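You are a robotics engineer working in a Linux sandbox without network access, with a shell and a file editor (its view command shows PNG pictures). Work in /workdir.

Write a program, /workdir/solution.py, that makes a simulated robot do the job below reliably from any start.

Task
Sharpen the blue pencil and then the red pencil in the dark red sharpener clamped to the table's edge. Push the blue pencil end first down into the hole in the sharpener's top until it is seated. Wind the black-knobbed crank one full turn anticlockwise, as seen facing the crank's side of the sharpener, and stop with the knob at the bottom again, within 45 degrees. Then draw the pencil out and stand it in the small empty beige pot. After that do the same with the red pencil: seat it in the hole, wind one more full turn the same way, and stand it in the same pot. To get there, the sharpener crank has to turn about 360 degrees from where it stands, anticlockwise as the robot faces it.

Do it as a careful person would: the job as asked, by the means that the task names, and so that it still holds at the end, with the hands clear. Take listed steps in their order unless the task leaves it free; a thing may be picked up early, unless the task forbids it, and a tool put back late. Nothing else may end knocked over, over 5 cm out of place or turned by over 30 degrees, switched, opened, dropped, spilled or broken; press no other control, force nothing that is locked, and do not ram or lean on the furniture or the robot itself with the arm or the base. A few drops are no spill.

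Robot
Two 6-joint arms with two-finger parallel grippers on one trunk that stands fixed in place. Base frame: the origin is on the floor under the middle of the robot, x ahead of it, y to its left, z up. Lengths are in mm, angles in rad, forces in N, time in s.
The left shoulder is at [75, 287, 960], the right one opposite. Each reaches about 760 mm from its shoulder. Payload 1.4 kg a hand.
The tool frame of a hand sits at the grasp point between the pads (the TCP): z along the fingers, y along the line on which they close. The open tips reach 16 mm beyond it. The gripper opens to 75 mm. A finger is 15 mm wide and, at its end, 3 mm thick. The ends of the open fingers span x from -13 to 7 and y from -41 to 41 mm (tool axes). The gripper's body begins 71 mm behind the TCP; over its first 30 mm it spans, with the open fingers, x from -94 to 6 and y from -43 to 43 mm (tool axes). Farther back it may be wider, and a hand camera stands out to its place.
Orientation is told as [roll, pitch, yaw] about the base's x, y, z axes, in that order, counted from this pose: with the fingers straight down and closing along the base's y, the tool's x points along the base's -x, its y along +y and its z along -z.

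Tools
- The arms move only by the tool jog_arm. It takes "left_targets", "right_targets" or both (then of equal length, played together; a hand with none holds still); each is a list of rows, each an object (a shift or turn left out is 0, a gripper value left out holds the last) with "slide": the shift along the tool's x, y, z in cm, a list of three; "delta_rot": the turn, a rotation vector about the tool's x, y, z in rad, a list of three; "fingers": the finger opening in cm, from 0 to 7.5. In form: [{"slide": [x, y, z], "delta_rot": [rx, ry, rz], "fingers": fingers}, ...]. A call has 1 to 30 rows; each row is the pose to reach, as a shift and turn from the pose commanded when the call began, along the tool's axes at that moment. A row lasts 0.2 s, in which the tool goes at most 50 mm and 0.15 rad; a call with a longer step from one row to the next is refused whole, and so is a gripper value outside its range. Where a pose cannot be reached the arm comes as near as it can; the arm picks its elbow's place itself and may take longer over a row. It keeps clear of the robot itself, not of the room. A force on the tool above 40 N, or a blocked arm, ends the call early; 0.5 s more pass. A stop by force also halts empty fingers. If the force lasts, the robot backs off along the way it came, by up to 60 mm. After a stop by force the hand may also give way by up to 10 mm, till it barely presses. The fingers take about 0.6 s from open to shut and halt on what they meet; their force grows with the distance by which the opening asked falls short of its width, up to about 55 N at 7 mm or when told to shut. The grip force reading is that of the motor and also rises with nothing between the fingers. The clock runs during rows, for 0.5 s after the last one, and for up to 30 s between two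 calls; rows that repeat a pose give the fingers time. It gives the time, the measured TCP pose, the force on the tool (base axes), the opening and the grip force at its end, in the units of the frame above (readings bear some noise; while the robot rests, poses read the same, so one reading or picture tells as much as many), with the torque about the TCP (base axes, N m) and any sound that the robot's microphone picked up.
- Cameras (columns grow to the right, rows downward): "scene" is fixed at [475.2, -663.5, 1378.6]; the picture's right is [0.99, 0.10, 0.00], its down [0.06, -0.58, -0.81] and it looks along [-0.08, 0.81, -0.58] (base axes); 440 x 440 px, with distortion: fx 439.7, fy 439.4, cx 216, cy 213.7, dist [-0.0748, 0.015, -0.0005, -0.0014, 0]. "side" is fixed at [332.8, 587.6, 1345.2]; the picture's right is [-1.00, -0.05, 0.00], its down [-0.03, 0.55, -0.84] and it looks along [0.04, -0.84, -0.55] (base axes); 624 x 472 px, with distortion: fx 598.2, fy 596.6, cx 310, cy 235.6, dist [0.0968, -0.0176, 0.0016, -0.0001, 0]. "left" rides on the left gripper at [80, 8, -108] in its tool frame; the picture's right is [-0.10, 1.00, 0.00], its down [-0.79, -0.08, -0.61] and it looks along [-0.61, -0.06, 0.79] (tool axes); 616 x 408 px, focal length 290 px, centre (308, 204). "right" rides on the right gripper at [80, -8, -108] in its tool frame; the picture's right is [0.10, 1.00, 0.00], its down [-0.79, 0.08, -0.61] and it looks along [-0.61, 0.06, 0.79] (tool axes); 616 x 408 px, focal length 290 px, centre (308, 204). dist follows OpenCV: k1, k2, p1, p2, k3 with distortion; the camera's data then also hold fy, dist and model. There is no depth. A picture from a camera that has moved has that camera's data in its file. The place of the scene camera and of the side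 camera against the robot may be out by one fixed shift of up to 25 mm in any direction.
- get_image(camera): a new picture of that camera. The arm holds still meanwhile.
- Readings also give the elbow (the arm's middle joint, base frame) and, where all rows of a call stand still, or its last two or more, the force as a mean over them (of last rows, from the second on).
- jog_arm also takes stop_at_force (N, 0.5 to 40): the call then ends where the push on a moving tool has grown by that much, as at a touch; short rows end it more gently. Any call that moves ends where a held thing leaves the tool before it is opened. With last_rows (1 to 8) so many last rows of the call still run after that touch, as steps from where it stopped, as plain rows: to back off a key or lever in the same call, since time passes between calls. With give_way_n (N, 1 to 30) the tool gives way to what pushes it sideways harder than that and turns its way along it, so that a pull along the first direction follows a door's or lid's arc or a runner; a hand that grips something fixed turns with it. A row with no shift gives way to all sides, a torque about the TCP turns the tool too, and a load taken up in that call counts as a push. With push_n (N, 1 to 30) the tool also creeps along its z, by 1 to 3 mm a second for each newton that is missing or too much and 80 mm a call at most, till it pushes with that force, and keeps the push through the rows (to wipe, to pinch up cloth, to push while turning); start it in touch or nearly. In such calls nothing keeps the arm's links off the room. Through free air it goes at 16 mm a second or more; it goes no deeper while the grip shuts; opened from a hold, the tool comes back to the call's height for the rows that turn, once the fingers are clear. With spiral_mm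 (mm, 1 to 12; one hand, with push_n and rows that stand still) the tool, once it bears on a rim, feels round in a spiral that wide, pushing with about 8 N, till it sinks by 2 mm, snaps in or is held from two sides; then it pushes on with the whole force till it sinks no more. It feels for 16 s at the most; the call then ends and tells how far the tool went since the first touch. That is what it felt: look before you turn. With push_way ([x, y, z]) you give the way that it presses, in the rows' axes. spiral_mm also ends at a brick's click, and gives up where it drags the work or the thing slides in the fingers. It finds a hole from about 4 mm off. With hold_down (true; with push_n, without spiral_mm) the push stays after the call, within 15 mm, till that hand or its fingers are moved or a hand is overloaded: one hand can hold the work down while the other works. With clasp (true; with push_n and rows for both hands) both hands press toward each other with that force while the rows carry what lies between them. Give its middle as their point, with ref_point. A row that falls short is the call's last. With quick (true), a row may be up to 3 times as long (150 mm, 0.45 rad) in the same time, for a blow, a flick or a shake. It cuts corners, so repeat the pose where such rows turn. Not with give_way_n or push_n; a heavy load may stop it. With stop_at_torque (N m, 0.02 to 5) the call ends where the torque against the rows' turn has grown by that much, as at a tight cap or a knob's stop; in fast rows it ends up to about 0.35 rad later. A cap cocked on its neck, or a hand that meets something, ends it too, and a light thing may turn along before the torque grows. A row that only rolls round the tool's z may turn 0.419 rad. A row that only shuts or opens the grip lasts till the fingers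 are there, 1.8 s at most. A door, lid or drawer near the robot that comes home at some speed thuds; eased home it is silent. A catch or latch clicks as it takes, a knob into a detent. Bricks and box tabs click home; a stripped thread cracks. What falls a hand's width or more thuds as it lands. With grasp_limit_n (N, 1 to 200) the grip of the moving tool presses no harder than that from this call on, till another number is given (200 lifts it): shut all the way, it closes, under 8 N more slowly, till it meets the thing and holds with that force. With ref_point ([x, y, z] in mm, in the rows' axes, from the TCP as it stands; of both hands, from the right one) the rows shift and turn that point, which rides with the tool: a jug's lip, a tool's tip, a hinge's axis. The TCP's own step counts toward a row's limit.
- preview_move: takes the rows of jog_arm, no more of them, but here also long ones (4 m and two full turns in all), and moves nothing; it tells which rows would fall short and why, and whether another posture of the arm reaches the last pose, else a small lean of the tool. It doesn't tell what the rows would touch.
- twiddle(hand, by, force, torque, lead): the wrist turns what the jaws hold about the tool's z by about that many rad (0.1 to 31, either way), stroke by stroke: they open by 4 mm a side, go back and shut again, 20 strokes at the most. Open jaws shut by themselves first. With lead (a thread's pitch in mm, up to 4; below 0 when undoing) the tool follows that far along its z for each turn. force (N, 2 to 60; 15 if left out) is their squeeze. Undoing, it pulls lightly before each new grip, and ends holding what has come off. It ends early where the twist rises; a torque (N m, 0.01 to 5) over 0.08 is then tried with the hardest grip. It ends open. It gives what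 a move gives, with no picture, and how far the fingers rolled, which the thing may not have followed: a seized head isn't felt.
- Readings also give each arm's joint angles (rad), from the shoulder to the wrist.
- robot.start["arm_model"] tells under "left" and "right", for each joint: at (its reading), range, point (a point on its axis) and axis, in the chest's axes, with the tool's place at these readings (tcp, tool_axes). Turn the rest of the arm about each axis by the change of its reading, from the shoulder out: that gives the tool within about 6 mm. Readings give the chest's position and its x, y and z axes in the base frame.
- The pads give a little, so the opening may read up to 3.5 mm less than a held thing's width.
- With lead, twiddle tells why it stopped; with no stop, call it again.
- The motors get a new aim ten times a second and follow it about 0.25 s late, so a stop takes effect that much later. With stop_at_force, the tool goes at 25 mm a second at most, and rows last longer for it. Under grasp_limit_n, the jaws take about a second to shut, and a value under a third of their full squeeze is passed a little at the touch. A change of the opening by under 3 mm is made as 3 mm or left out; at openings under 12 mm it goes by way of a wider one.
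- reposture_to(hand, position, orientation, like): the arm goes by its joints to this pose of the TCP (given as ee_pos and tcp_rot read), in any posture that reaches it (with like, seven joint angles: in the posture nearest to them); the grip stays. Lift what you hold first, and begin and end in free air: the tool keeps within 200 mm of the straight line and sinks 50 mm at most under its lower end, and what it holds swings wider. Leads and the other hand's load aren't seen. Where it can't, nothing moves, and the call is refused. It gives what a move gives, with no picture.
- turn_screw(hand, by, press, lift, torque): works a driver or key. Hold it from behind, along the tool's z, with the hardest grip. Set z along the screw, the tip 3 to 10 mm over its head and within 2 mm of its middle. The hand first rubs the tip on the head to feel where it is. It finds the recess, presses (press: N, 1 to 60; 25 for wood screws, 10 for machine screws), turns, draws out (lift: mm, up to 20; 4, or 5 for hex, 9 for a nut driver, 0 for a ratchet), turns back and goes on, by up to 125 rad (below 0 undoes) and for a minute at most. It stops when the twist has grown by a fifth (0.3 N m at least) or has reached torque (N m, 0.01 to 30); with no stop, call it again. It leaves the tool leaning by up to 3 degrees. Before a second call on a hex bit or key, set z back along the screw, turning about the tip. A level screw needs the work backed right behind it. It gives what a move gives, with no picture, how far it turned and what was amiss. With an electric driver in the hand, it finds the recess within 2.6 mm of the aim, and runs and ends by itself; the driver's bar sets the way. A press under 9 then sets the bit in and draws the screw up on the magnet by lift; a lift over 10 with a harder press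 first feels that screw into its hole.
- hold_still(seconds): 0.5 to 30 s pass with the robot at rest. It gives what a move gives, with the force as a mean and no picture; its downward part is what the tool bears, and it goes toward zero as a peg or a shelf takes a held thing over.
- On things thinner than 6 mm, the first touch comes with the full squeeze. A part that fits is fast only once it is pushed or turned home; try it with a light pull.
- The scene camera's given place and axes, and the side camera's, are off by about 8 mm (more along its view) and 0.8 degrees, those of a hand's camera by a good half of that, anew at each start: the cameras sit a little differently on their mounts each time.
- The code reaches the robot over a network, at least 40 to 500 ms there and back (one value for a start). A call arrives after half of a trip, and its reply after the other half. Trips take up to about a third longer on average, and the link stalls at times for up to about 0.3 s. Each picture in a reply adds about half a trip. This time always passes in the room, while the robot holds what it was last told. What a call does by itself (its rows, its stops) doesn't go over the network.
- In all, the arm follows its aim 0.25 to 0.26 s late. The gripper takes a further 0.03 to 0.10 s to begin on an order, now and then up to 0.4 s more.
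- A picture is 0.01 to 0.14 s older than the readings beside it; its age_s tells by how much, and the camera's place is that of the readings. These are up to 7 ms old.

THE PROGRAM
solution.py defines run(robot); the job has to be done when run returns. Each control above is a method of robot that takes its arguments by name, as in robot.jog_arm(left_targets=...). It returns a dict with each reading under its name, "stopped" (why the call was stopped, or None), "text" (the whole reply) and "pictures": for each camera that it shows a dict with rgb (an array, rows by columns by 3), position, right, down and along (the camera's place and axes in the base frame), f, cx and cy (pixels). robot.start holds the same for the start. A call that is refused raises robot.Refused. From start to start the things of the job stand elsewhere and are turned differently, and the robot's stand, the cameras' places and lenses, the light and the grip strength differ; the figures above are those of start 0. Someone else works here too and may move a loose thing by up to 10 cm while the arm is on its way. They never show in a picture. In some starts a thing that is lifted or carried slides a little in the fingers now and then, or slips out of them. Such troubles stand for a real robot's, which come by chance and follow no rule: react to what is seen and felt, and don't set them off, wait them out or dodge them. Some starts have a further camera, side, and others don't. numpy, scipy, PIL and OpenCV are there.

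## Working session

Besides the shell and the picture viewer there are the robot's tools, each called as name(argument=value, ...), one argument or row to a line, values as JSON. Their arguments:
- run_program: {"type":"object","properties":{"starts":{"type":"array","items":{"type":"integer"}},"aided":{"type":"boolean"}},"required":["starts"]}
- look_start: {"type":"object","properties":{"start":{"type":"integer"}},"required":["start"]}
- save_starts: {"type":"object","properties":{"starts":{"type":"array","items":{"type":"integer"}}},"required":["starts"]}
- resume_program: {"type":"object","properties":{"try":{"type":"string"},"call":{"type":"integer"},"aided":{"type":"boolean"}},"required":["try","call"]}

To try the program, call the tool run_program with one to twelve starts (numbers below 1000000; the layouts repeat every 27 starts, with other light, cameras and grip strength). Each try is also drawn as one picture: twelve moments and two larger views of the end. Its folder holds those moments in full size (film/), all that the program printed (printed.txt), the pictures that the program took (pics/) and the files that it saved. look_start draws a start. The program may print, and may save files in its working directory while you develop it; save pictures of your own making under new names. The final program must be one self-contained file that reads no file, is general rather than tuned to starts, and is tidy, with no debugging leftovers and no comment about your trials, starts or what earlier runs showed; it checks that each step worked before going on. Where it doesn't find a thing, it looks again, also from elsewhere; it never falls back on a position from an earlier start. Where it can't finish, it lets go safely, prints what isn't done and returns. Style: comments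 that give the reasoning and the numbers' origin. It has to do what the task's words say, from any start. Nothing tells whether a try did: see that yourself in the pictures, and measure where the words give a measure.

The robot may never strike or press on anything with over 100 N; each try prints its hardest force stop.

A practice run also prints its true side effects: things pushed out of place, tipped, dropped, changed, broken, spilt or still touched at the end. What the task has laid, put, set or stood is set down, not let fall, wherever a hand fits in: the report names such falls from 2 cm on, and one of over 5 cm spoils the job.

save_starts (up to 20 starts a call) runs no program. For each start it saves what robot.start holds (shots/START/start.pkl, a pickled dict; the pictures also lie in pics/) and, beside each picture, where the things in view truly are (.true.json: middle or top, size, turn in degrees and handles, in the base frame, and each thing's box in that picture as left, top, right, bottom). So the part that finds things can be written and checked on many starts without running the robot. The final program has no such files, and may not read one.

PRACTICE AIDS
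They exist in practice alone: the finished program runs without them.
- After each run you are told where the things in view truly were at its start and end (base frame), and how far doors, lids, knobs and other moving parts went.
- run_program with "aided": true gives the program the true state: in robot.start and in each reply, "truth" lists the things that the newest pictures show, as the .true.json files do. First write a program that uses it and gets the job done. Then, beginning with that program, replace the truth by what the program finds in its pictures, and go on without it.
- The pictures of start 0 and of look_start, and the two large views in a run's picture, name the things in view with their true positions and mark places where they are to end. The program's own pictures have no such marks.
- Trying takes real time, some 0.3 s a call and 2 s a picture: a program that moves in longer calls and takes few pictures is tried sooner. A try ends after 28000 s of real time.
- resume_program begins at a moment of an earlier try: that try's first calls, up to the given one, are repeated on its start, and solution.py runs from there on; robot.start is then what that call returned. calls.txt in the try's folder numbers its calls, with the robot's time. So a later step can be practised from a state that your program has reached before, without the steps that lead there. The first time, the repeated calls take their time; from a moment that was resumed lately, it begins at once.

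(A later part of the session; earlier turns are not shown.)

```bash
cd /workdir/dev; cat src/c_arm.py src/d_table.py
```

```text
# ---------------------------------------------------------------- the arms

# What sets the true hand apart from its readings, as the spread to expect of each part:
# the joints' zeros (rad, largest in the wrist), their give under the arm's weight (rad per
# 300 mm of lever), the camera's seat on the hand (mm, rad) and the arm's against the table (mm).
ZEROS, GIVE, SEAT_SHIFT, SEAT_TURN, FOOT = (slice(0, 6), slice(6, 9), slice(9, 12),
                                            slice(12, 15), slice(15, 18))
ERROR_SPREAD = np.array([0.012, 0.012, 0.015, 0.03, 0.03, 0.06] + [0.02] * 3
                        + [7.0] * 3 + [0.008] * 3 + [1.5] * 3)
PLAY_SPREAD = 0.004         # rad: slack in a joint, different after each move

# Corners of the open fingertips that stand out in the hand's own picture (tool axes).
FINGERTIPS = np.array([[6.0, -39.0, 16.0], [6.0, 39.0, 16.0]])
OPEN = 75.0
EMPTY = 3.0     # mm: shut jaws read less only with nothing in them, as the pads give 3.5 at most


class Arm:
    """One arm, moved in true poses: its readings are corrected by what the cameras taught."""

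    def __init__(self, link, side):
        self.link, self.side = link, side
        self.chain = Chain(link.reply, side)
        self.aim = self.read()      # the commanded pose, from which jog_arm counts its rows
        self.seat = np.linalg.inv(self.aim) @ View(side, link.reply["pictures"][side]).pose
        self.errors = np.zeros(len(ERROR_SPREAD))
        self.firmness = np.diag(1 / ERROR_SPREAD)   # square root of the errors' inverse covariance
        self.play = np.zeros(6)
        self.held = None        # ends of the pencil in the fingers (tool axes), lower end first

    def reading(self, name):
        return np.array(self.link.reply[f"{self.side}_{name}"], float)

    def read(self):
        axes = Rotation.from_euler("xyz", self.reading("tcp_rot")).as_matrix()
        return make_pose(axes @ np.diag([-1.0, 1.0, -1.0]), self.reading("ee_pos"))

    @property
    def q(self):
        return self.chain.solve(self.read(), self.reading("joint angles")[Chain.JOINTS])[0]

    @property
    def width(self):
        return float(self.reading("grip_width"))

    def bend(self, q, errors):
        """True joint angles less their readings. The weight is taken to act at the wrist."""
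        tool, points, axes = self.chain.place(q)
        weight_at = carry(tool, [-44, 0, -130])[..., None, :]
        levers = np.sum(np.cross(weight_at - points, -UP) * axes, -1) / 300
        return errors[ZEROS] + levers * np.concatenate([[0], errors[GIVE], [0, 0]])

    def true_tool(self, q, errors, play):
        return shifted(self.chain.tool(q + self.bend(q, errors) + play), errors[FOOT])

    def true_seat(self, errors):
        return self.seat @ small_pose(errors[SEAT_SHIFT], errors[SEAT_TURN])

    def true_camera(self, q, errors, play):
        return self.true_tool(q, errors, play) @ self.true_seat(errors)

    @property
    def pose(self):
        return self.true_tool(self.q, self.errors, self.play)

    def slack(self, q):
        """Angle left to the nearest joint limit, for true joint angles."""
        return self.chain.slack(q - self.errors[ZEROS])

    def learn(self, misfit):
        """Fold a measurement into the errors. misfit(errors, play) gives its residuals."""
        n = len(self.errors)

        def residuals(x):
            change = x[:n] * ERROR_SPREAD
            return np.concatenate([self.firmness @ change, x[n:],
                                   misfit(self.errors + change, x[n:] * PLAY_SPREAD)])

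        fit = least_squares(residuals, np.zeros(n + 6), max_nfev=25)
        cover = np.linalg.inv(fit.jac.T @ fit.jac)[:n, :n]
        self.firmness = np.linalg.cholesky(np.linalg.inv(cover)).T / ERROR_SPREAD
        self.errors, self.play = self.errors + fit.x[:n] * ERROR_SPREAD, fit.x[n:] * PLAY_SPREAD

    def seat_camera(self, views):
        """Find the camera's seat from the open fingertips. They are grey and stay put from
        picture to picture, while some colour or light passes behind them."""
        glow = np.max([blur(2 * np.ptp(v.rgb, axis=2) + v.rgb.max(2), 0.6) for v in views], 0)
        focal, centre = views[0].focal, views[0].centre
        tips = []
        # 50 pixels to every side are 25 mm there, over three times the seat's spread.
        for corner in np.int32(flat_view(self.seat, FINGERTIPS) * focal + centre) - 50:
            patch = cv2.resize(glow[corner[1]:, corner[0]:][:120, :100], None, fx=4, fy=4)
            dark, light = np.percentile(patch[-40:], 5), np.median(patch)
            parts, _ = ndimage.label(patch < (dark + light) / 2)
            foot = parts[-1][parts[-1] > 0]     # the finger comes in from the patch's lower edge
            if not len(foot):
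                return
            rows, columns = np.nonzero(parts == np.bincount(foot).argmax())
            tip = np.array([columns[rows < rows.min() + 10].mean(), rows.min()])
            # 15 pixels below its tip a finger is some 20 wide; anything else isn't one.
            if not 12 < np.sum(rows == rows.min() + 4 * 15) / 4 < 30:
                return
            tips.append((tip - 1.5) / 4 + corner)
        self.learn(lambda errors, play: tamed(
            (flat_view(self.true_seat(errors), FINGERTIPS) * focal + centre - tips) / 0.7))

    def commands(self, poses):
        """The poses that the readings must show for the hand truly to be at these."""
        q, _ = self.chain.solve(shifted(np.array(poses), -self.errors[FOOT]), self.chain.rest_q)
        return self.chain.tool(q - self.bend(q, self.errors) - self.play)

    def rows(self, commands, fingers):
        rows = []
        for command in commands:
            shift, turn = gap(self.aim, command)
            rows.append({"slide": list(shift / 10), "delta_rot": list(turn)})
            if fingers is not None:
                rows[-1]["fingers"] = fingers / 10
        return rows

    def jog(self, commands, fingers=None, **options):
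        """Run through commanded poses. Tells why it was stopped, or None."""
        for first in range(0, len(commands), 30):
            part = commands[first:first + 30]
            reply = self.link.call("jog_arm", **{f"{self.side}_targets": self.rows(part, fingers)},
                                   **options)
            stopped = reply["stopped"] or ("out of reach" if "out of reach" in reply["text"] else None)
            self.aim = self.read() if stopped else part[-1]
            if self.held is not None and self.width < EMPTY:
                self.held = None
                raise Trouble("the pencil slipped out of the fingers")
            if stopped:
                return stopped
        return None

    def move(self, *poses, mm=30, rad=0.11, fingers=None, **options):
        """Go in straight legs through true poses, at most that far in a row of 0.2 s."""
        commands = [self.aim]
        for command in self.commands(poses):
            commands += between(commands[-1], command, mm, rad)
        return self.jog(commands[1:], fingers, **options)

    def nudge(self, goal, mm=5, **options):
        """Add to the command just what the hand lacks of the goal. Friction and sag, which
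        hold the hand off its command by much the same over a short way, then drop out."""
        command = self.aim @ np.linalg.inv(self.read()) @ self.commands([goal])[0]
        return self.jog(between(self.aim, command, mm, 0.05), **options)

    def shift(self, by, **options):
        """Shift the command, unturned, in rows of 5 mm."""
        return self.jog(between(self.aim, shifted(self.aim, by), 5, 1), **options)

    def settle(self, goal, within, tries=4):
        for _ in range(tries):
            shift, turn = gap(self.pose, goal)
            if np.linalg.norm(shift) + 80 * np.linalg.norm(turn) < within or self.nudge(goal):
                return

    def grip(self, width, **options):
        self.jog([self.aim], width, **options)


class Link:
    """The robot, with its newest readings."""

    def __init__(self, robot):
        self.robot, self.reply = robot, robot.start

    def call(self, control, **arguments):
        try:
            self.reply = getattr(self.robot, control)(**arguments)
        except self.robot.Refused as why:
            raise Trouble(f"the robot refused {control}: {why}") from why
        return self.reply


# ---------------------------------------------------------------- cameras against the table

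class Table:
    """Ties all cameras and both arms to the table top. The given camera poses are centimetres
    and degrees out, far too much for an 11 mm hole; the wood grain, which every camera sees,
    gives each picture's pose to about half a millimetre."""

    def __init__(self, views, arms):
        self.arms, self.views = arms, views
        self.height = 750.0     # the usual for a table: a weak hint that the fit may overrule
        grains = [Grain(view, self.height) for view in views]
        pairs = {}
        for a, b in itertools.combinations(range(len(views)), 2):
            found = match_marks(grains[a].spots(self.height), grains[a].looks,
                                grains[b].spots(self.height), grains[b].looks, 90)
            if len(found):
                pairs[a, b] = found
        if len(pairs) < len(views):
            raise Trouble("the pictures could not be matched on the table top")
        self.adjust(grains, pairs)
        self.fixed = {view.name: view.pose for view in views if view.q is None}
        self.marks = [(grain.spots(self.height), grain.looks) for grain in grains
                      if grain.view.q is not None]
        for i, grain in enumerate(grains):
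            if grain.view.q is not None:
                self.teach(grain.view, grain.flat[::20], grain.spots(self.height)[::20])

    def adjust(self, grains, pairs):
        """Fit the table's height, the arms' errors and every camera pose to the matched marks."""
        first, second, flat_a, flat_b = [], [], [], []
        for (a, b), found in pairs.items():
            found = found[::len(found) // 80 + 1]
            first += [a] * len(found)
            second += [b] * len(found)
            flat_a.append(grains[a].flat[found[:, 0]])
            flat_b.append(grains[b].flat[found[:, 1]])
        flat_a, flat_b = np.concatenate(flat_a), np.concatenate(flat_b)
        n = len(ERROR_SPREAD)

        def unpack(x):
            changes = dict(zip(SIDES, x[1:1 + 2 * n].reshape(2, n) * ERROR_SPREAD))
            poses = []
            for view, own in zip(self.views, x[1 + 2 * n:].reshape(-1, 6)):
                if view.q is None:      # a fixed camera is out by some 20 mm and 0.8 degrees
                    poses.append(view.given @ small_pose(own[:3] * 20, own[3:] * 0.014))
                else:
                    arm = self.arms[view.name]
                    poses.append(arm.true_camera(view.q, arm.errors + changes[view.name],
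                                                 own * PLAY_SPREAD))
            return self.height + 4 * x[0], changes, np.array(poses)

        def handed_over(flat, poses, height):
            rays = np.einsum("nij,nj->ni", poses[second, :3, :3], np.insert(flat, 2, 1.0, axis=1))
            return flat_view(poses[first], on_plane(poses[second, :3, 3], rays, height))

        # A mark is good to half a pixel in either picture; both errors are counted in the first.
        poses = np.array([view.pose for view in self.views])
        noise = 0.5 / np.array([view.focal[0] for view in self.views])
        spread = np.stack([handed_over(flat_b + noise[second, None] * step, poses, self.height)
                           - handed_over(flat_b, poses, self.height) for step in np.eye(2)], -1)
        cover = spread @ spread.transpose(0, 2, 1) + noise[first, None, None] ** 2 * np.eye(2)
        weights = np.linalg.inv(np.linalg.cholesky(cover))

        def residuals(x, shape):
            height, changes, poses = unpack(x)
            off = np.einsum("nij,nj->ni", weights, handed_over(flat_b, poses, height) - flat_a)
            return np.concatenate([shape(off), tamed(x[:1]), x[1 + 2 * n:]]
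                                  + [self.arms[s].firmness @ changes[s] for s in SIDES])

        x = np.zeros(1 + 2 * n + 6 * len(self.views))
        for shape in (lambda off: off.ravel() / 10, tamed):     # roughly first, then in earnest
            fit = least_squares(residuals, x, args=(shape,), max_nfev=10, ftol=1e-4)
            x = fit.x
        self.height, _, poses = unpack(x)
        for view, pose in zip(self.views, poses):
            view.pose = pose

    def teach(self, view, flat, spots):
        """Correct a hand's view, and its arm, by marks of known place. The marks share the
        errors of their map, so all together count as no more than 40."""
        arm = self.arms[view.name]
        share = min(1.0, np.sqrt(40 / len(flat)))
        arm.learn(lambda errors, play: share * tamed(
            (flat_view(arm.true_camera(view.q, errors, play), spots) - flat) * view.focal / 0.6))
        view.pose = arm.true_camera(view.q, arm.errors, arm.play)

    def locate(self, view):
        """Give a new view its true pose: by the grain where it shows, else by the arm alone."""
        if view.q is None:
            view.pose = self.fixed[view.name]
            return
        arm = self.arms[view.name]
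        view.pose = arm.true_camera(view.q, arm.errors, np.zeros(6))
        grain = Grain(view, self.height)
        here = grain.spots(self.height)
        flat, spots = [], []
        for known, looks in self.marks:
            found = match_marks(here, grain.looks, known, looks, 20)
            flat += list(grain.flat[found[:, 0]])
            spots += list(known[found[:, 1]])
        if flat:
            self.teach(view, np.array(flat), np.array(spots))
```

```bash
cd /workdir/dev; cat src/e_find.py src/f_room.py
```

```text
# ---------------------------------------------------------------- finding things

# Sizes of the things (mm), measured in pictures that had been tied to the table.
PENCIL_LENGTH, PENCIL_WIDTH = 175.0, 7.5
FUNNEL_HEIGHT, FUNNEL_RADIUS, CROWN_RADIUS, BORE_DEPTH = 100.0, 10.5, 20.0, 38.0
KNOB_HEIGHT, KNOB_RADIUS, KNOB_OUT, CRANK_RADIUS = 22.0, 8.0, 66.0, 36.0
POT_HEIGHT, POT_INSIDE, POT_OUTSIDE, POT_FLOOR = 80.0, 28.0, 33.0, 6.0


def tint(view, colour):
    """How red, blue, black or pale each pixel is. The first two are 0 for grey and for wood,
    whose green lies midway between its red and blue, and about 0.2 for the paints."""
    r, g, b = blur(view.rgb, 0.6).transpose(2, 0, 1)
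    light = r + g + b + 40      # the 40 keeps the grain of dark pixels from passing as colour
    if colour == "red":
        return np.maximum(np.minimum(r - 2 * g + b, r - b) / light, 0)
    if colour == "blue":
        return np.maximum((b - r) / light, 0)
    if colour == "black":
        return np.clip(2 - 12 * np.abs(r - b) / light, 0, 1) * np.clip(2.5 - light / 200, 0, 1)
    return np.log(light) / 3


def likeness(image, rings, step):
    """Normalised correlation with a round pattern, given as (from radius, to radius, value)."""
    size = int(rings[-1][1] / step) + 1
    radius = step * np.hypot(*np.mgrid[-size:size + 1, -size:size + 1])
    parts = [np.clip(np.minimum(radius - a + step * (a == 0), b - radius) / step + 0.5, 0, 1)
             for a, b, _ in rings]
    mask = sum(parts) / np.sum(parts)
    pattern = sum(part * ring[2] for part, ring in zip(parts, rings)) / np.sum(parts)
    mean = pattern.sum()
    pattern = (pattern - mean * mask) / np.sqrt(mean - mean ** 2)
    spread = cv2.filter2D(image ** 2, -1, mask) - cv2.filter2D(image, -1, mask) ** 2
    return cv2.filter2D(image, -1, pattern) / np.sqrt(np.maximum(spread, 0) + 0.02 ** 2)


def find_round(views, images, rings, centre, reach, step, ball=False):
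    """The place within reach (x, y, z) of centre on which most views agree for a level circle
    or a ball, and each view's likeness there. Sharper views count for more."""
    places = centre + np.stack(np.meshgrid(
        *[step * np.arange(-(r // step), r // step + 1) for r in reach], indexing="ij"), -1)
    votes, total = np.zeros((len(views),) + places.shape[:3]), 0
    for vote, view, image in zip(votes, views, images):
        sight = view.eye - centre
        normal = unit(sight) if ball else UP
        if normal @ unit(sight) < 0.25:     # too flat a view of the circle
            continue
        across = unit(np.cross(normal, [1.0, 0.01, 0.0]))
        plane = step * np.array([across, np.cross(normal, across)])
        rays = places - view.eye
        met = (sight - rays * (sight @ normal / (rays @ normal))[..., None]) @ plane.T / step ** 2
        margin = rings[-1][1] / step + 2
        low, high = np.floor(met.min((0, 1, 2)) - margin), met.max((0, 1, 2)) + margin
        grid = np.dstack(np.mgrid[low[0]:high[0], low[1]:high[1]])
        like = likeness(view.sample(image, centre + grid @ plane), rings, step)
        vote[:] = ndimage.map_coordinates(like, np.moveaxis(met - low, -1, 0), order=1)
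        total = total + np.maximum(vote, 0) ** 2 * min(1.0, view.focal[0] / np.linalg.norm(sight))
    best = np.unravel_index(np.argmax(total), places.shape[:3])
    return places[best], votes[(slice(None),) + best]


def find_hole(views, height):
    """The middle of the funnel's rim, or None. The sharpener is the one red thing that is tall:
    only there do all views meet red 75 mm up. Its funnel is a bare disc in a red crown."""
    reds = [np.minimum(tint(view, "red"), 0.12) for view in views]
    tall = blur(sum(view.from_above(red / 0.12 - 2 * view.wood() * (red < 0.06), height + 75)
                    for view, red in zip(views, reds)), 10)
    spot = np.unravel_index(np.argmax(tall), tall.shape)
    hole = np.array([GRID_X[spot], GRID_Y[spot], height + FUNNEL_HEIGHT])
    rings = [(0, FUNNEL_RADIUS, 0), (FUNNEL_RADIUS, CROWN_RADIUS - 2, 1)]
    hole, _ = find_round(views, reds, rings, hole, (30, 30, 16), 1.5)
    hole, votes = find_round(views, reds, rings, hole, (3, 3, 3), 0.3)
    return hole if np.sum(votes > 0.5) >= 2 else None


def find_knob(views, near, reach):
    """The middle of the crank's knob, a black ball, or None. A single view is enough where
    the reach leaves no play along its line of sight."""
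    blacks = [tint(view, "black") for view in views]
    rings = [(0, KNOB_RADIUS, 1), (KNOB_RADIUS, KNOB_RADIUS + 5, 0)]
    knob, _ = find_round(views, blacks, rings, near, reach, 1.5, ball=True)
    knob, votes = find_round(views, blacks, rings, knob, np.minimum(reach, 3), 0.5, ball=True)
    note("   knob votes", votes)
    return knob if np.sum(votes > 0.5) >= min(2, len(views)) else None


def find_pot(views, near, reach):
    """The middle of the pot's rim, or None. The rim faces the lamps, so it is a ring paler
    than what lies on either side."""
    pales = [tint(view, "pale") for view in views]
    rings = [(POT_INSIDE - 6, POT_INSIDE, 0), (POT_INSIDE, POT_OUTSIDE, 1),
             (POT_OUTSIDE, POT_OUTSIDE + 4, 0)]
    pot, _ = find_round(views, pales, rings, near, reach, 2.0)
    pot, votes = find_round(views, pales, rings, pot, (4, 4, 4), 0.8)
    note("   pot votes", votes)
    return pot if np.sum(votes > 0.3) >= 2 else None


def ridge(image, step):
    """What a pencil's width of each row has more than the stronger of its two sides."""
    core = ndimage.uniform_filter1d(image, int(5 / step) | 1, axis=1)
    side = round(8 / step)
    return np.maximum(core - np.maximum(np.roll(core, side, 1), np.roll(core, -side, 1)), 0)


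def find_lying(views, colour, height):
    """Both ends, roughly, of the best stripe of that colour and a pencil's length on the table."""
    height += PENCIL_WIDTH / 2
    top = sum(view.from_above(np.minimum(tint(view, colour), 0.15), height) for view in views)
    top = cv2.copyMakeBorder(blur(top, 1)[::2, ::2], 120, 120, 70, 70, cv2.BORDER_CONSTANT)
    best = (-1, None)
    for angle in np.arange(0, 180, 2.0):
        turn = cv2.getRotationMatrix2D((top.shape[1] / 2, top.shape[0] / 2), angle, 1)
        score = cv2.blur(ridge(cv2.warpAffine(top, turn, top.shape[::-1]), 2),
                         (1, int(PENCIL_LENGTH / 2)))
        _, most, _, (column, row) = cv2.minMaxLoc(score)
        if most > best[0]:
            ends = [[column, row + way * PENCIL_LENGTH / 4, 1] for way in (-1, 1)]
            best = (most, ends @ cv2.invertAffineTransform(turn).T)
    spots = 2 * (best[1][:, ::-1] - [120, 70]) + [GRID_X[0, 0], GRID_Y[0, 0]]
    return np.insert(spots, 2, height, axis=1)


ALONG = np.arange(-70.0, PENCIL_LENGTH + 70)       # stations (mm) from a pencil's first end


def strip(view, image, ends, reach):
    """The picture straightened along a pencil, at 1 mm along and 0.5 mm across, and the
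    points at which it was read."""
    way = unit(ends[1] - ends[0])
    across = unit(np.cross(way, ends[0] - view.eye))
    offsets = np.arange(-reach - 12, reach + 12.1, 0.5)
    points = ends[0] + ALONG[:, None, None] * way + offsets[:, None] * across
    return view.sample(image, points), points


def trace(view, image, ends, reach):
    """Two points on sight lines that meet the pencil's axis, if 35 mm of it show within reach."""
    band, points = strip(view, image, ends, reach)
    crest = np.minimum(ridge(band, 0.5), 0.1)
    crest[:, :24] = crest[:, -24:] = 0
    weight = np.where((ALONG > 0) & (ALONG < PENCIL_LENGTH), 1, 0.3)
    rows, middle = np.arange(len(ALONG)), len(ALONG) / 2
    best = (0, None)
    for slope in np.arange(-reach, reach + 0.1) * 4 / PENCIL_LENGTH:
        shear = np.array([[1, -slope, slope * middle], [0, 1, 0]])
        sums = weight @ cv2.warpAffine(crest, shear, crest.shape[::-1])
        if sums.max() > best[0]:
            best = (sums.max(), np.argmax(sums) + slope * (rows - middle))
    if best[1] is None:
        return None
    columns = np.clip(np.round(best[1]).astype(int)[:, None] + np.arange(-16, 17), 0,
                      band.shape[1] - 1)
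    height = crest[rows, columns[:, 16]]
    good = ndimage.binary_erosion(height > max(0.025, 0.5 * height.max()), np.ones(7))
    if good.sum() < 35 - 6:
        return None
    # The flanks are taken at half height, so that a gleaming face doesn't pull the middle aside.
    cut = band[rows[:, None], columns][good]
    floor = np.maximum(cut[:, :3].mean(1), cut[:, -3:].mean(1))[:, None]
    cut = np.clip((cut - floor) / (np.ptp(cut, axis=1, keepdims=True) + 1e-3), 0.15, 0.5) - 0.1499
    rows, centres = rows[good], np.sum(cut * columns[good], 1) / cut.sum(1)
    for limit in (3, 1.5):
        line = np.polyfit(rows, centres, 1)
        off = np.abs(np.polyval(line, rows) - centres)
        keep = off <= max(limit, np.percentile(off, 70))
        rows, centres = rows[keep], centres[keep]
    rows = np.percentile(rows, [10, 90]).astype(int)
    across = points[0, 1] - points[0, 0]
    return points[rows, 0] + np.polyval(line, rows)[:, None] * across


def find_pencil(views, colour, ends, doubt, reach, witnesses=1, least=30):
    """Both ends of the pencil that is within reach of a guess, or None. doubt(ends) gives the
    residuals of what else is known of its place. So many witnesses among the views must agree
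    on it and show at least that much of its length."""
    images = [tint(view, colour) for view in views]
    traces = {i: trace(view, images[i], ends, reach) for i, view in enumerate(views)}
    traces = {i: points for i, points in traces.items() if points is not None}
    way = unit(ends[1] - ends[0])
    across = np.linalg.svd(way[None])[2][1:]

    def misses(line, i):
        rays = traces[i] - views[i].eye
        # Half a millimetre for the view's pose, and as much as 0.4 pixels cover.
        spread = 0.5 + 0.4 * np.linalg.norm(rays, axis=1) / views[i].focal[0]
        return unit(np.cross(rays, line[1] - line[0])) @ (line[0] - views[i].eye) / spread

    def residuals(x):
        line = ends + x.reshape(2, 2) @ across
        return np.concatenate([doubt(line)] + [tamed(misses(line, i)) for i in traces])

    while traces:
        line = ends + least_squares(residuals, np.zeros(4)).x.reshape(2, 2) @ across
        worst = max(traces, key=lambda i: np.abs(misses(line, i)).max())
        if np.abs(misses(line, worst)).max() < 4:
            break
        del traces[worst]
    if len(traces) < witnesses:
        return None
    start = find_start([views[i] for i in traces], [images[i] for i in traces], line, least)
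    note("   pencil", colour, start, {views[i].name + str(i): misses(line, i) for i in traces})
    if start is None:
        return None
    return line[0] + np.outer([start, start + PENCIL_LENGTH], unit(line[1] - line[0]))


def find_start(views, images, line, least):
    """The station at which a pencil on a known line begins: the one that takes in most of what
    shows. Where hidden ends leave a choice, it is the nearest to the guess."""
    sharpness = [view.focal[0] / np.linalg.norm(line[0] - view.eye) for view in views]
    shown, bare = np.zeros((2, len(ALONG)), bool)
    for view, image, sharp in zip(views, images, sharpness):
        crest = ridge(strip(view, image, line, 2)[0], 0.5)[:, 24:-24].max(1)
        if sharp > 0.7 * max(sharpness) and crest.max() > 0.02:     # blur draws a pencil out
            shown |= crest > 0.5 * np.median(crest[crest > 0.02])
            # Nothing like wood can hide a pencil that lies flat, so there wood rules it out.
            if abs(line[1, 2] - line[0, 2]) < 30:
                bare |= strip(view, view.wood(), line, 2)[0][:, 24:-24].min(1) > 0.9
    shown = ndimage.binary_opening(shown, np.ones(4))
    window = np.ones(int(PENCIL_LENGTH))
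    support = np.convolve(np.where(shown, 1.0, -1.0 * bare), window, "valid")
    starts = ALONG[:len(support)] - 0.5
    best = np.argmax(support - 0.1 * np.abs(starts))
    note("      shown", ALONG[shown][[0, -1]] if shown.any() else None, support[best])
    return starts[best] if support[best] >= least else None


# ---------------------------------------------------------------- keeping clear

# The hand as balls (x, y, z, radius in tool axes), drawn round it as the fixed cameras show it.
# A finger's y counts outward from its pad; its first two balls may go down to the table.
FINGER_BALLS = np.array([[-3, 2, 11, 7], [-5, 5, -8, 9], [-15, 9, -33, 15], [-10, 18, -58, 17],
                         [-45, 15, -55, 18], [-82, 15, -62, 14]], float)
HAND_BALLS = np.array([[-78, -28, -85, 19], [-78, 28, -85, 19], [-10, -28, -85, 19],
                       [-10, 28, -85, 19], [-44, 0, -115, 32], [-44, 0, -155, 32],
                       [-44, 0, -195, 34], [-100, 0, -190, 40], [10, 0, -115, 12],
                       [45, 0, -115, 12], [86, 0, -116, 22]], float)
FOREARM = np.full(6, 42.0)      # radii of a row of balls from the wrist to the elbow
# The sharpener as upright rounded blocks (middle, half sides, rounding, height), seen from its
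# hole with the crank on the negative first axis: body, dome, crank, knob, drawer knob, clamp.
SHARPENER = [((0, 0), (29, 34), 4, 64), ((0, 0), (0, 0), 28, FUNNEL_HEIGHT), ((-40, 0), (7, 0), 3, 62),
             ((-60, 0), (6, 0), KNOB_RADIUS, KNOB_HEIGHT + KNOB_RADIUS),
             ((0, -42), (0, 6), 6, 28), ((0, 44), (0, 6), 4, 40)]
CELL = 8.0      # mm, the grain of the map of things


def pencil_points(ends):
    return np.linspace(ends[0], ends[1], 15)


def arm_balls(arm, q, width, held=None):
    """Middles and radii of balls that fill an arm from the elbow on, and a pencil that it holds.
    They come in the order pencil, fingers from their tips on, hand, forearm."""
    fingers = FINGER_BALLS + [0, width / 2, 0, 0]
    balls = [np.stack([fingers, fingers * [1, -1, 1, 1]], 1).reshape(-1, 4), HAND_BALLS]
    if held is not None:
        balls.insert(0, np.insert(pencil_points(held), 3, PENCIL_WIDTH / 2, axis=1))
    balls = np.concatenate(balls)
    tool, joints, _ = arm.chain.place(q)
    share = np.linspace(0, 1, len(FOREARM))[:, None]
    forearm = joints[..., 3:4, :] * (1 - share) + joints[..., 2:3, :] * share
    return (np.concatenate([carry(tool, balls[:, :3]), forearm], -2),
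            np.concatenate([balls[:, 3], FOREARM]))


def padded(radii):
    """Radii for keeping the arms apart. Each may be 8 mm off, and the robot's own guard stops
    a move that takes the other arm within some 60 mm of a forearm."""
    return radii + 8 + 40 * (np.arange(len(radii)) >= len(radii) - len(FOREARM))


class Room:
    """What stands on the table. The things of the job are known shapes; anything else is
    whatever space no camera could see the wood through."""

    def __init__(self, views, height, hole, knob, pot, pencils):
        self.height, self.hole, self.knob, self.pot = height, hole, knob, pot
        self.pencils = pencils  # ends of the pencils that are in no hand, by colour
        self.corner = np.array([GRID_X[0, 0], GRID_Y[0, 0], height + CELL / 2])
        shape = (int(GRID_X.shape[0] / CELL), int(GRID_X.shape[1] / CELL), int(230 / CELL))
        self.cells = self.corner + CELL * np.moveaxis(np.indices(shape), 0, -1)
        self.empty, self.witnesses = self.known(self.cells) < 25, np.zeros(shape)
        self.carve(views)

    def carve(self, views):
        shape = self.empty.shape
        for view in views:
            # Under warm light white passes for wood, but it is far paler than the wood beside it.
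            r, _, b = blur(view.rgb, 1.0).transpose(2, 0, 1)
            depth, wood = 1 - b / (r + 1), view.wood()
            if wood.mean() < 0.15:
                continue
            wood &= depth > 0.85 * np.median(depth[wood])
            layers = np.dstack([ndimage.binary_erosion(wood), tint(view, "black") < 0.5])
            sight = view.sample(layers, self.cells.reshape(shape[0], -1, 3)).reshape(shape + (2,))
            self.empty |= sight[..., 0] > 0.5
            # Black is the robot itself, and a flat line of sight would end on a wall anyway.
            self.witnesses += sight[..., 1] * (unit(view.eye - self.cells)[..., 2] > 0.35)
        full = ~self.empty & (self.witnesses > 1.5)
        # Nothing floats: a cell counts within 40 mm beside and 64 mm above a solid column.
        solid = np.logical_and.accumulate(full, axis=2).sum(2)
        solid = ndimage.grey_dilation(np.where(solid > 2, solid + 8, 0), size=11)
        full &= np.arange(shape[2]) < solid[..., None]
        parts, _ = ndimage.label(full)
        full &= np.isin(parts, parts[..., 0])
        self.free = ndimage.distance_transform_edt(~full) * CELL - CELL / 2

    def known(self, points):
        """Distance from the sharpener, the pot and the pencils."""
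        inward = unit((self.hole - self.knob) * [1, 1, 0])
        local = (points - self.hole) @ np.column_stack([inward, np.cross(UP, inward)])
        parts = [(local - middle, *rest) for middle, *rest in SHARPENER]
        parts.append(((points - self.pot)[..., :2], (0, 0), POT_OUTSIDE, POT_HEIGHT))
        distances = []
        for offset, half, radius, top in parts:
            out = np.linalg.norm(np.maximum(np.abs(offset) - half, 0), axis=-1) - radius
            over = points[..., 2] - self.height - top
            distances.append(np.hypot(np.maximum(out, 0), np.maximum(over, 0))
                             + np.minimum(np.maximum(out, over), 0))
        for ends in self.pencils.values():
            distances.append(cKDTree(pencil_points(ends)).query(points)[0] - PENCIL_WIDTH / 2)
        return np.min(distances, 0)

    def distance(self, points):
        index = np.moveaxis((points - self.corner) / CELL, -1, 0)
        above = np.maximum(index[2] - self.free.shape[2], 0) * CELL
        return np.minimum(self.known(points), above + ndimage.map_coordinates(
            self.free, index, order=1, mode="nearest"))

    def clearance(self, arm, q, width, held=None, other=(), touching=False):
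        """The least distance of an arm at these joint angles from the things, the table and the
        other arm, given as its balls. If touching, fingertips and pencil may meet the table."""
        middles, radii = arm_balls(arm, q, width, held)
        above = middles[..., 2] - self.height
        if touching:
            above[..., :-len(FOREARM) - len(HAND_BALLS) - 2 * (len(FINGER_BALLS) - 2)] = np.inf
        room = np.minimum(self.distance(middles), above) - radii
        for middle, radius in zip(*other):
            room = np.minimum(room, np.linalg.norm(middles - middle, axis=-1) - radius - padded(radii))
        self.dbg = room  # dev
        return room.min(-1)

    def ease(self, arm, poses, width, held=None, other=()):
        """How comfortably an arm works in these poses: 1 with 30 mm of room and 0.2 rad to spare
        in every joint, 0 where it touches something or a joint is at its end."""
        q, miss = arm.chain.solve(np.array(poses), arm.chain.rest_q)
        ease = np.minimum(self.clearance(arm, q, width, held, other, touching=True) / 30,
                          arm.slack(q) / 0.2)
        return np.where(miss < 1, np.minimum(ease, 1), -9)

    def route(self, arm, goal, width, other, chance):
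        """Poses along a free way for a hand to a goal, or None. The legs are straight in the
        joints' angles, so they stay within reach. They leave and arrive directly, from above or
        along the fingers, and if none of that is free they go by a point picked at random."""
        stages = [[pose, shifted(pose, 50 * UP), shifted(pose, 110 * UP), backed(pose, 50)]
                  for pose in (arm.pose, goal)]
        q, miss = arm.chain.solve(np.array(stages), arm.chain.rest_q)
        if miss[:, 0].max() > 1:
            return None
        outs, ins = map(np.array, zip(*itertools.product(q[0, miss[0] < 1], q[1, miss[1] < 1])))
        best = (-np.inf, None)
        for attempt in range(25):
            via = (outs + ins) / 2 + chance.normal(0, min(0.06 * attempt, 0.35), outs.shape)
            corners = np.broadcast_arrays(q[0, 0], outs, via, ins, q[1, 0])
            paths = np.concatenate([np.linspace(a, b, count, axis=1) for a, b, count in
                                    zip(corners, corners[1:], (7, 16, 16, 7))], 1)
            tool = arm.chain.tool(paths)
            gone = np.cumsum(np.linalg.norm(np.diff(tool, axis=1, prepend=tool[:, :1])[..., :3, :]
                                            * [100, 100, 100, 1], axis=(2, 3)), 1)
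            # 0.08 rad in a joint count as 30 mm of room. The trunk begins 200 mm behind the work.
            room = np.min([self.clearance(arm, paths, width, arm.held, other),
                           375 * arm.slack(paths), tool[..., 0, 3] - GRID_X[0, 0],
                           420 - np.abs(tool[..., 1, 3])], 0)
            # 25 mm are asked, but near its ends a route can't be much roomier than they are.
            asked = np.minimum(25, np.minimum(room[:, :1] + 0.3 * gone,
                                              room[:, -1:] + 0.3 * (gone[:, -1:] - gone)) - 5)
            lack = np.minimum(room - asked, 0).min(1)
            i = np.argmax(lack - gone[:, -1] / 200)
            best = max(best, (lack[i], tool[i], gone[i]), key=lambda route: route[0])
            if best[0] > -1:
                break
        lack, poses, gone = best
        note("travel", arm.side, "tries", attempt, "lack", lack, "ends", room[0, 0], room[0, -1], "length", gone[-1])
        if lack < -13:
            return None
        return [poses[k] for k in np.nonzero(np.diff(gone // 24, prepend=0))[0]] + [goal]
```

```bash
cd /workdir/dev; sed -n 1,340p src/g_job.py
```

```text
# ---------------------------------------------------------------- the job

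# Hand poses (place, heading, pitch), 250 mm above the table, that show its near part from all
# sides. Two stops do as a rule; the others are for what those leave unseen.
SURVEY = [{"left": ([370, 130, 1000], -25, 20), "right": ([370, -130, 1000], 25, 20)},
          {"left": ([480, 200, 1000], -75, 25), "right": ([490, -150, 1020], -10, 28)},
          {"left": ([330, 170, 1020], -50, 0), "right": ([450, -260, 1040], 60, 20)},
          {"left": ([420, 230, 1040], -10, 15), "right": ([300, -100, 1010], -15, 0)}]
# Where an idle hand waits, out of the other's way and with the work in view.
ASIDE = {"left": ([360, 260, 1020], -45, 15), "right": ([360, -270, 1020], 35, 15)}
# Each hand likes to come from its own side, so that the other can look on at a right angle.
OWN_HEADING = {"left": -45, "right": 45}
HEADINGS = np.arange(-120.0, 121, 10)
HOVER = 60.0        # mm short of a grip, from where the hand's camera sees 150 mm round it
NARROW = 24.0       # mm: an opening that takes a pencil with 8 mm to spare on either side
WIDE = 40.0         # mm: the opening for a standing pencil, whose top is free to sway
PAD = np.array([-3.0, 0.0, 2.0])    # the middle of the pads (tool axes)
STROKE = 60.0       # degrees of crank for one grip: the wrist can roll about 90 there
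POT_DEPTH = POT_HEIGHT - POT_FLOOR


def bring(held, tip, way, heading):
    """The hand's pose that puts a held pencil's lower end at tip and points it along way."""
    own = unit(held[1] - held[0])
    axes = hand_pose(np.zeros(3), heading, np.degrees(np.arctan2(-own[0], -own[2])))[:3, :3]
    turn = np.cross(axes @ own, way)
    turn *= np.arctan2(np.linalg.norm(turn), axes @ own @ way) / (np.linalg.norm(turn) + 1e-9)
    axes = Rotation.from_rotvec(turn).as_matrix() @ axes
    return make_pose(axes, tip - axes @ held[0])


def in_hand(pose, ends):
    return carry(np.linalg.inv(pose), ends)


def upright(mouth, depth):
    return mouth + np.outer([-depth, PENCIL_LENGTH - depth], UP)


def off_middle(ends, mouth):
    """By how much (x, y) an upright pencil's line passes the middle of a level opening."""
    return (on_plane(ends[0], ends[1] - ends[0], mouth[2]) - mouth)[:2]


def inside(ends, mouth, radius, depth):
    """Whether a pencil goes through an opening and ends at least that far below it."""
    return bool(ends[1, 2] > mouth[2] and ends[0, 2] < mouth[2] - depth
                and np.linalg.norm(off_middle(ends, mouth)) < radius)


class Job:
    def __init__(self, robot):
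        self.robot, self.link = robot, Link(robot)
        self.arms = {side: Arm(self.link, side) for side in SIDES}
        self.fixed = [name for name in robot.start["pictures"] if name not in SIDES]
        self.table = self.room = None
        self.angle = 0.0        # degrees that the crank has been wound
        self.sharp = []         # the colours that have had their turn
        self.potted = []        # those that were last seen standing in the pot after it
        self.chance = np.random.default_rng(0)
        self.setbacks = 0       # how often the latest trouble has come with this pencil

    def other(self, arm):
        return self.arms[SIDES[arm.side == "left"]]

    def shaken(self, scores):
        """After a setback, chance tips close choices, so that no failure is repeated exactly."""
        return scores + self.chance.normal(0, 0.06 * self.setbacks, np.shape(scores))

    # ---- looking

    def view(self, name, data):
        view = View(name, data)
        if name in SIDES:
            view.q = self.arms[name].q
        if self.table:
            self.table.locate(view)
        note_view(view)
        return view

    def look(self, *names):
        return [self.view(name, self.robot.get_image(camera=name)["pictures"][name])
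                for name in names]

    def survey(self):
        views = [self.view(name, data) for name, data in self.robot.start["pictures"].items()]
        for stop in SURVEY:
            for side in SIDES:
                self.arms[side].move(hand_pose(*stop[side]))
            views += self.look(*SIDES)
            if stop is not SURVEY[0]:
                try:
                    return self.map_room(views)
                except Trouble as why:
                    print(f"Looking again: {why}.")
        raise Trouble("the things of the job were not found")

    def map_room(self, views):
        if self.table is None:
            for side in SIDES:
                self.arms[side].seat_camera([view for view in views if view.name == side])
            self.table = Table(views, self.arms)
        height = self.table.height
        hole = find_hole(views, height)
        pot = find_pot(views, np.array([GRID_X.mean(), GRID_Y.mean(), height + POT_HEIGHT]),
                       (330, 430, 4))
        if hole is None or pot is None:
            raise Trouble("the sharpener or the pot was not seen")
        # The crank faces the robot, give or take 30 degrees, with its knob at the bottom.
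        knob = find_knob(views, hole + [-KNOB_OUT, 0, KNOB_HEIGHT - FUNNEL_HEIGHT], (12, 35, 9))
        pencils = {colour: self.see_lying(colour, views) for colour in COLOURS}
        if knob is None or any(ends is None for ends in pencils.values()):
            raise Trouble("the crank's knob or a pencil was not seen")
        self.room = Room(views, height, hole, knob, pot, pencils)
        note("survey", height, hole, knob - hole, pot, pencils)

    def see_lying(self, colour, views):
        guess = find_lying(views, colour, self.table.height)
        return find_pencil(views, colour, guess, lambda ends: (ends - guess)[:, 2] / 3, 15,
                           witnesses=2, least=0.7 * PENCIL_LENGTH)

    def see_standing(self, colour, views, mouth, depth, play):
        """The pencil that stands with that much play (mm) in an opening, or None."""
        def doubt(ends):
            return np.concatenate([off_middle(ends, mouth) / play,
                                   (ends[1] - mouth)[:2] / (4 * play)])

        ends = upright(mouth, depth)
        for reach in (15 + 2.5 * play, 10):
            ends = find_pencil(views, colour, ends, doubt, reach, witnesses=2)
            if ends is None:
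                return None
        note("standing", ends[0] - mouth, off_middle(ends, mouth), ends[1] - mouth)
        note_truth(self, colour, ends)
        return ends if inside(ends, mouth, play + 5, 5) else None

    def see_in_hole(self, colour, views):
        return self.see_standing(colour, views, self.room.hole, BORE_DEPTH, 2)

    def see_in_pot(self, colour, views):
        return self.see_standing(colour, views, self.room.pot, POT_DEPTH,
                                 POT_INSIDE - PENCIL_WIDTH / 2)

    def see_pot(self, views):
        """Find the pot anew, since someone may have moved it by 100 mm. Tells how far it went,
        or None if it doesn't show."""
        pot = find_pot(views, self.room.pot, (110, 110, 0))
        if pot is None:
            return None
        moved, self.room.pot = pot - self.room.pot, pot
        for ends in self.room.pencils.values():
            ends += moved * inside(ends, pot - moved, POT_OUTSIDE, 0)
        note("pot", moved)
        return np.linalg.norm(moved)

    def see_held(self, arm, colour, views, reach):
        """Measure the pencil in a hand. It lies between the pads, but may have slid and swung.
        Tells how far its lower end is from where it was thought to be, or None."""
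        pose, held = arm.pose, arm.held

        def doubt(ends):
            ends = in_hand(pose, ends)
            swing = (ends - held)[:, [0, 2]] / [[30], [15]]
            return np.concatenate([ends[:, 1] / [6, 3], swing.ravel()])

        for within in (reach, 70):
            ends = find_pencil(views, colour, carry(pose, held), doubt, within)
            if ends is not None:
                arm.held = in_hand(pose, ends)
                note("held", (arm.held - held).ravel(), "tip", ends[0], "top", ends[1] - ends[0])
                note_truth(self, colour, ends)
                return np.linalg.norm(arm.held[0] - held[0])
        return None

    def search(self, colour):
        """Find a pencil that isn't where it was, from more and more sides. Till then the hands
        keep off the sharpener's top, where it may be standing."""
        pencils, views = self.room.pencils, []
        pencils[colour] = upright(self.room.hole, BORE_DEPTH)
        try:
            for stop in [ASIDE] + SURVEY:
                # The hand that is farther from the work goes first, and so makes room.
                for arm in sorted(self.arms.values(), key=lambda arm: -arm.pose[2, 3]):
                    self.travel(arm, hand_pose(*stop[arm.side]), OPEN)
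                views += self.look(*SIDES) + (self.look(*self.fixed) if stop is ASIDE else [])
                self.see_pot(views)
                for see in (self.see_in_hole, self.see_in_pot, self.see_lying):
                    ends = see(colour, views)
                    if ends is not None:
                        self.room.carve(views)
                        note("found", see.__name__, ends.ravel())
                        return ends
        finally:
            del pencils[colour]
        raise Trouble(f"the {colour} pencil was not found")

    # ---- moving about

    def in_the_way(self, arm, *later):
        """The balls of an arm as it stands, and in poses that it is to take later."""
        q = [arm.chain.solve(pose, arm.chain.rest_q)[0] for pose in (arm.pose, *later)]
        middles, radii = arm_balls(arm, np.array(q), max(arm.width, WIDE), arm.held)
        return middles.reshape(-1, 3), np.tile(padded(radii), len(q))

    def travel(self, arm, goal, fingers=None):
        """Take a hand to a pose through free air. The fingers are kept narrow on the way: they
        shut at its start and open at its end."""
        width = min(arm.width, fingers or OPEN)
        route = self.room.route(arm, goal, width, self.in_the_way(self.other(arm)), self.chance)
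        if route is None:
            raise Trouble(f"the {arm.side} hand found no free way")
        if arm.move(*route, mm=40, rad=0.14, fingers=fingers and width):
            raise Trouble(f"the {arm.side} hand was stopped on its way")
        if fingers and fingers > width + 3:
            arm.grip(fingers)

    def step_aside(self, arm):
        aside = hand_pose(*ASIDE[arm.side])
        if np.linalg.norm(gap(arm.pose, aside)[0]) > 25:
            self.travel(arm, aside)

    def watch(self, arm, target, heading, other):
        """Place an empty hand so that what stands at target shows between its open fingers,
        looking as nearly along heading as it can, or failing that from afar."""
        poses, scores = [hand_pose(*ASIDE[arm.side])], [-3]
        for turn, back in itertools.product(HEADINGS, (100, 140, 190, 260)):
            poses.append(hand_pose(target - back * level(turn) + (0.6 * back + 35) * UP, turn, 35))
            scores.append(-abs(turn - heading) / 80 - back / 400)
        ease = self.room.ease(arm, poses, OPEN, other=other)
        best = np.argmax(np.where(ease > 0.4, self.shaken(scores) + 2 * np.minimum(ease, 0.8), -9))
        note("watch", arm.side, heading, heading_of(poses[best][:3, 2]), ease[best], best)
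        self.travel(arm, poses[best], OPEN)

    # ---- planning

    def way_in(self, arm, held, to_pot):
        """The best way for a hand to leave a held pencil in the pot or else the sharpener: its
        merit, its ease, and the pencil's lower end, its direction and the hand's heading."""
        room = self.room
        if to_pot:
            # Set down 13 mm off the middle and leaning 8 degrees the same way, a pencil all but
            # rests on the rim. If it toppled against it, the jolt could make its end skid.
            lines = [(room.pot - POT_DEPTH * UP + 13 * level(turn), unit(UP + 0.14 * level(turn)))
                     for turn in range(0, 360, 45)]
            width, rise = WIDE, POT_DEPTH + 45
        else:
            lines, width, rise = [(room.hole - BORE_DEPTH * UP, UP)], NARROW, BORE_DEPTH + 55
        ways = [(tip, way, heading) for tip, way in lines for heading in HEADINGS]
        poses = np.array([bring(held, *way) for way in ways])
        ease = room.ease(arm, [poses, shifted(poses, rise * UP), backed(poses, HOVER)], width).min(0)
        tips, leans, headings = map(np.array, zip(*ways))
        # A pencil that leans away from the robot leaves room for the next, which keeps off it.
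        merit = ease - abs(headings - OWN_HEADING[arm.side]) / 200 + leans[:, 0]
        paths = tips[:, None] + np.linspace(0, PENCIL_LENGTH, 30)[:, None] * leans[:, None]
        for ends in room.pencils.values():
            apart = cKDTree(np.linspace(ends[0], ends[1], 60)).query(paths)[0].min(1)
            merit += np.minimum(apart - 2 * PENCIL_WIDTH, 0) / 8
        best = np.argmax(self.shaken(merit) + 9 * (ease > 0))
        return merit[best], ease[best], ways[best]

    def choose_grip(self, colour, grips, width):
        """Of grips on a pencil, each as (grasp, pose on the way there, pencil in the hand,
        liking), the one that serves best both here and where the pencil is due next."""
        grasps, nears, holds, likes = map(np.array, zip(*grips))
        headings = heading_of(np.cross(grasps[:, :3, 1], UP).T)
        plans = []
        for arm in self.arms.values():
            taking = self.room.ease(arm, [grasps, nears, shifted(grasps, HOVER * UP)], width).min(0)
            liking = self.shaken(likes - abs(headings - OWN_HEADING[arm.side]) / 800)
            tried = set()       # many grips leave the pencil alike in the hand: the best will do
            for i in np.argsort(-taking - liking):
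                hold = tuple(np.round(holds[i, :, ::2].ravel()))
                if hold not in tried and len(tried) < 20:
                    tried.add(hold)
                    merit, leaving, _ = self.way_in(arm, holds[i], colour in self.sharp)
                    least = min(taking[i], leaving)
                    score = least + (taking[i] + leaving) / 4 + liking[i] + merit - leaving
                    plans.append((least > 0, score, least, arm, grasps[i], holds[i]))
            note("plan", arm.side, *[x for x in max([p for p in plans if p[3] is arm], key=lambda p: p[:2]) if np.shape(x) in ((), (2, 3)) and x is not arm])
        possible, _, _, *plan = max(plans, key=lambda plan: plan[:2])
        if not possible:
            raise Trouble(f"no hand can get at the {colour} pencil")
        return plan

    # ---- taking a pencil

    def grips_lying(self, ends):
        """The end that is to go down points to the camera's side: only so can the wrist raise
        it. The fingers stay 30 mm or more above the sharpener's mouth, and 20 below the top."""
        for lean, roll, length, (tip, top) in itertools.product(
                (-20, -10, 0, 10, 20), (-8, 0, 8), (70, 85, 100, 115, 135, 155), (ends, ends[::-1])):
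            way = unit((top - tip) * [1, 1, 0])
            pose = (small_pose(np.zeros(3), np.radians(roll) * way)
                    @ hand_pose(np.zeros(3), heading_of(way), -lean))
            # The lowest corner of the fingertips, 20 mm wide and 16 mm out, meets the table.
            corners = carry(pose, list(itertools.product((-13, 7), (-10, 10), (16,))))
            pose[:3, 3] = tip + length * way - corners.mean(0)
            pose[2, 3] = self.table.height - corners[:, 2].min()
            like = -abs(lean - 5) / 100 - abs(roll) / 25 - abs(length - 105) / 150
            yield pose, shifted(pose, HOVER / 2 * UP), in_hand(pose, [tip, top]), like

    def grips_standing(self, ends):
        """35 mm below the top: high above the pot's rim, with some length left to slide."""
        for pitch, heading in itertools.product(range(15, 91, 15), HEADINGS):
            held = PAD + np.outer([35 - PENCIL_LENGTH, 35], hand_pose(np.zeros(3), 0, pitch)[2, :3])
            pose = bring(held, ends[0], unit(ends[1] - ends[0]), heading)
            yield pose, backed(pose, HOVER), held, -abs(pitch - 35) / 200

    def close_on(self, arm, colour, ends, out):
        """Shut the jaws on a pencil and take it out of its place by that shift."""
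        arm.grip(0)
        start = arm.pose
        note("grip", arm.width, arm.reading("grasp_force"), in_hand(start, ends).ravel())
        if not EMPTY < arm.width < PENCIL_WIDTH + 2:
            arm.grip(NARROW)
            arm.move(backed(start, HOVER), mm=12)
            raise Trouble(f"the fingers missed the {colour} pencil")
        arm.held = in_hand(start, ends) * [1, 0, 1]
        arm.move(shifted(start, out), mm=10)

    def reach_down(self, arm, colour, grasp, held):
        """Lower the open fingers to the table astride a pencil, and tell where its ends are.
        Twice on the way the aim is renewed, and the pot is seen not to have come too near."""
        for rise in (20, 8):
            views = self.look(arm.side, self.other(arm).side, *self.fixed)
            if (self.see_pot(views) or 0) > 5:
                raise Trouble("the pot has been moved")
            guess = carry(grasp, held)
            ends = find_pencil(views[:1], colour, guess, lambda ends: ends[:, 2] - guess[:, 2], 20)
            if ends is None or np.abs(ends - guess).max() > 15:
                raise Trouble(f"the {colour} pencil is not where it lay")
            note("relook", rise, (ends - guess).ravel(), gap(grasp, arm.pose)[0])
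            turn = np.radians(heading_of(ends[1] - ends[0]) - heading_of(guess[1] - guess[0]))
            grasp = (small_pose(ends.mean(0) * [1, 1, 0], turn * UP)
                     @ shifted(grasp, -guess.mean(0) * [1, 1, 0]))
            arm.nudge(shifted(grasp, rise * UP), mm=12)
        # The last aim is 3 mm into the table, which the soft arm takes as a touch of a newton.
        for rise in (2, -3):
            arm.shift((grasp - arm.pose)[:3, 3] + rise * UP, fingers=18)
            note("down", arm.pose[:3, 3] - grasp[:3, 3], arm.reading("wrist_force"))
```

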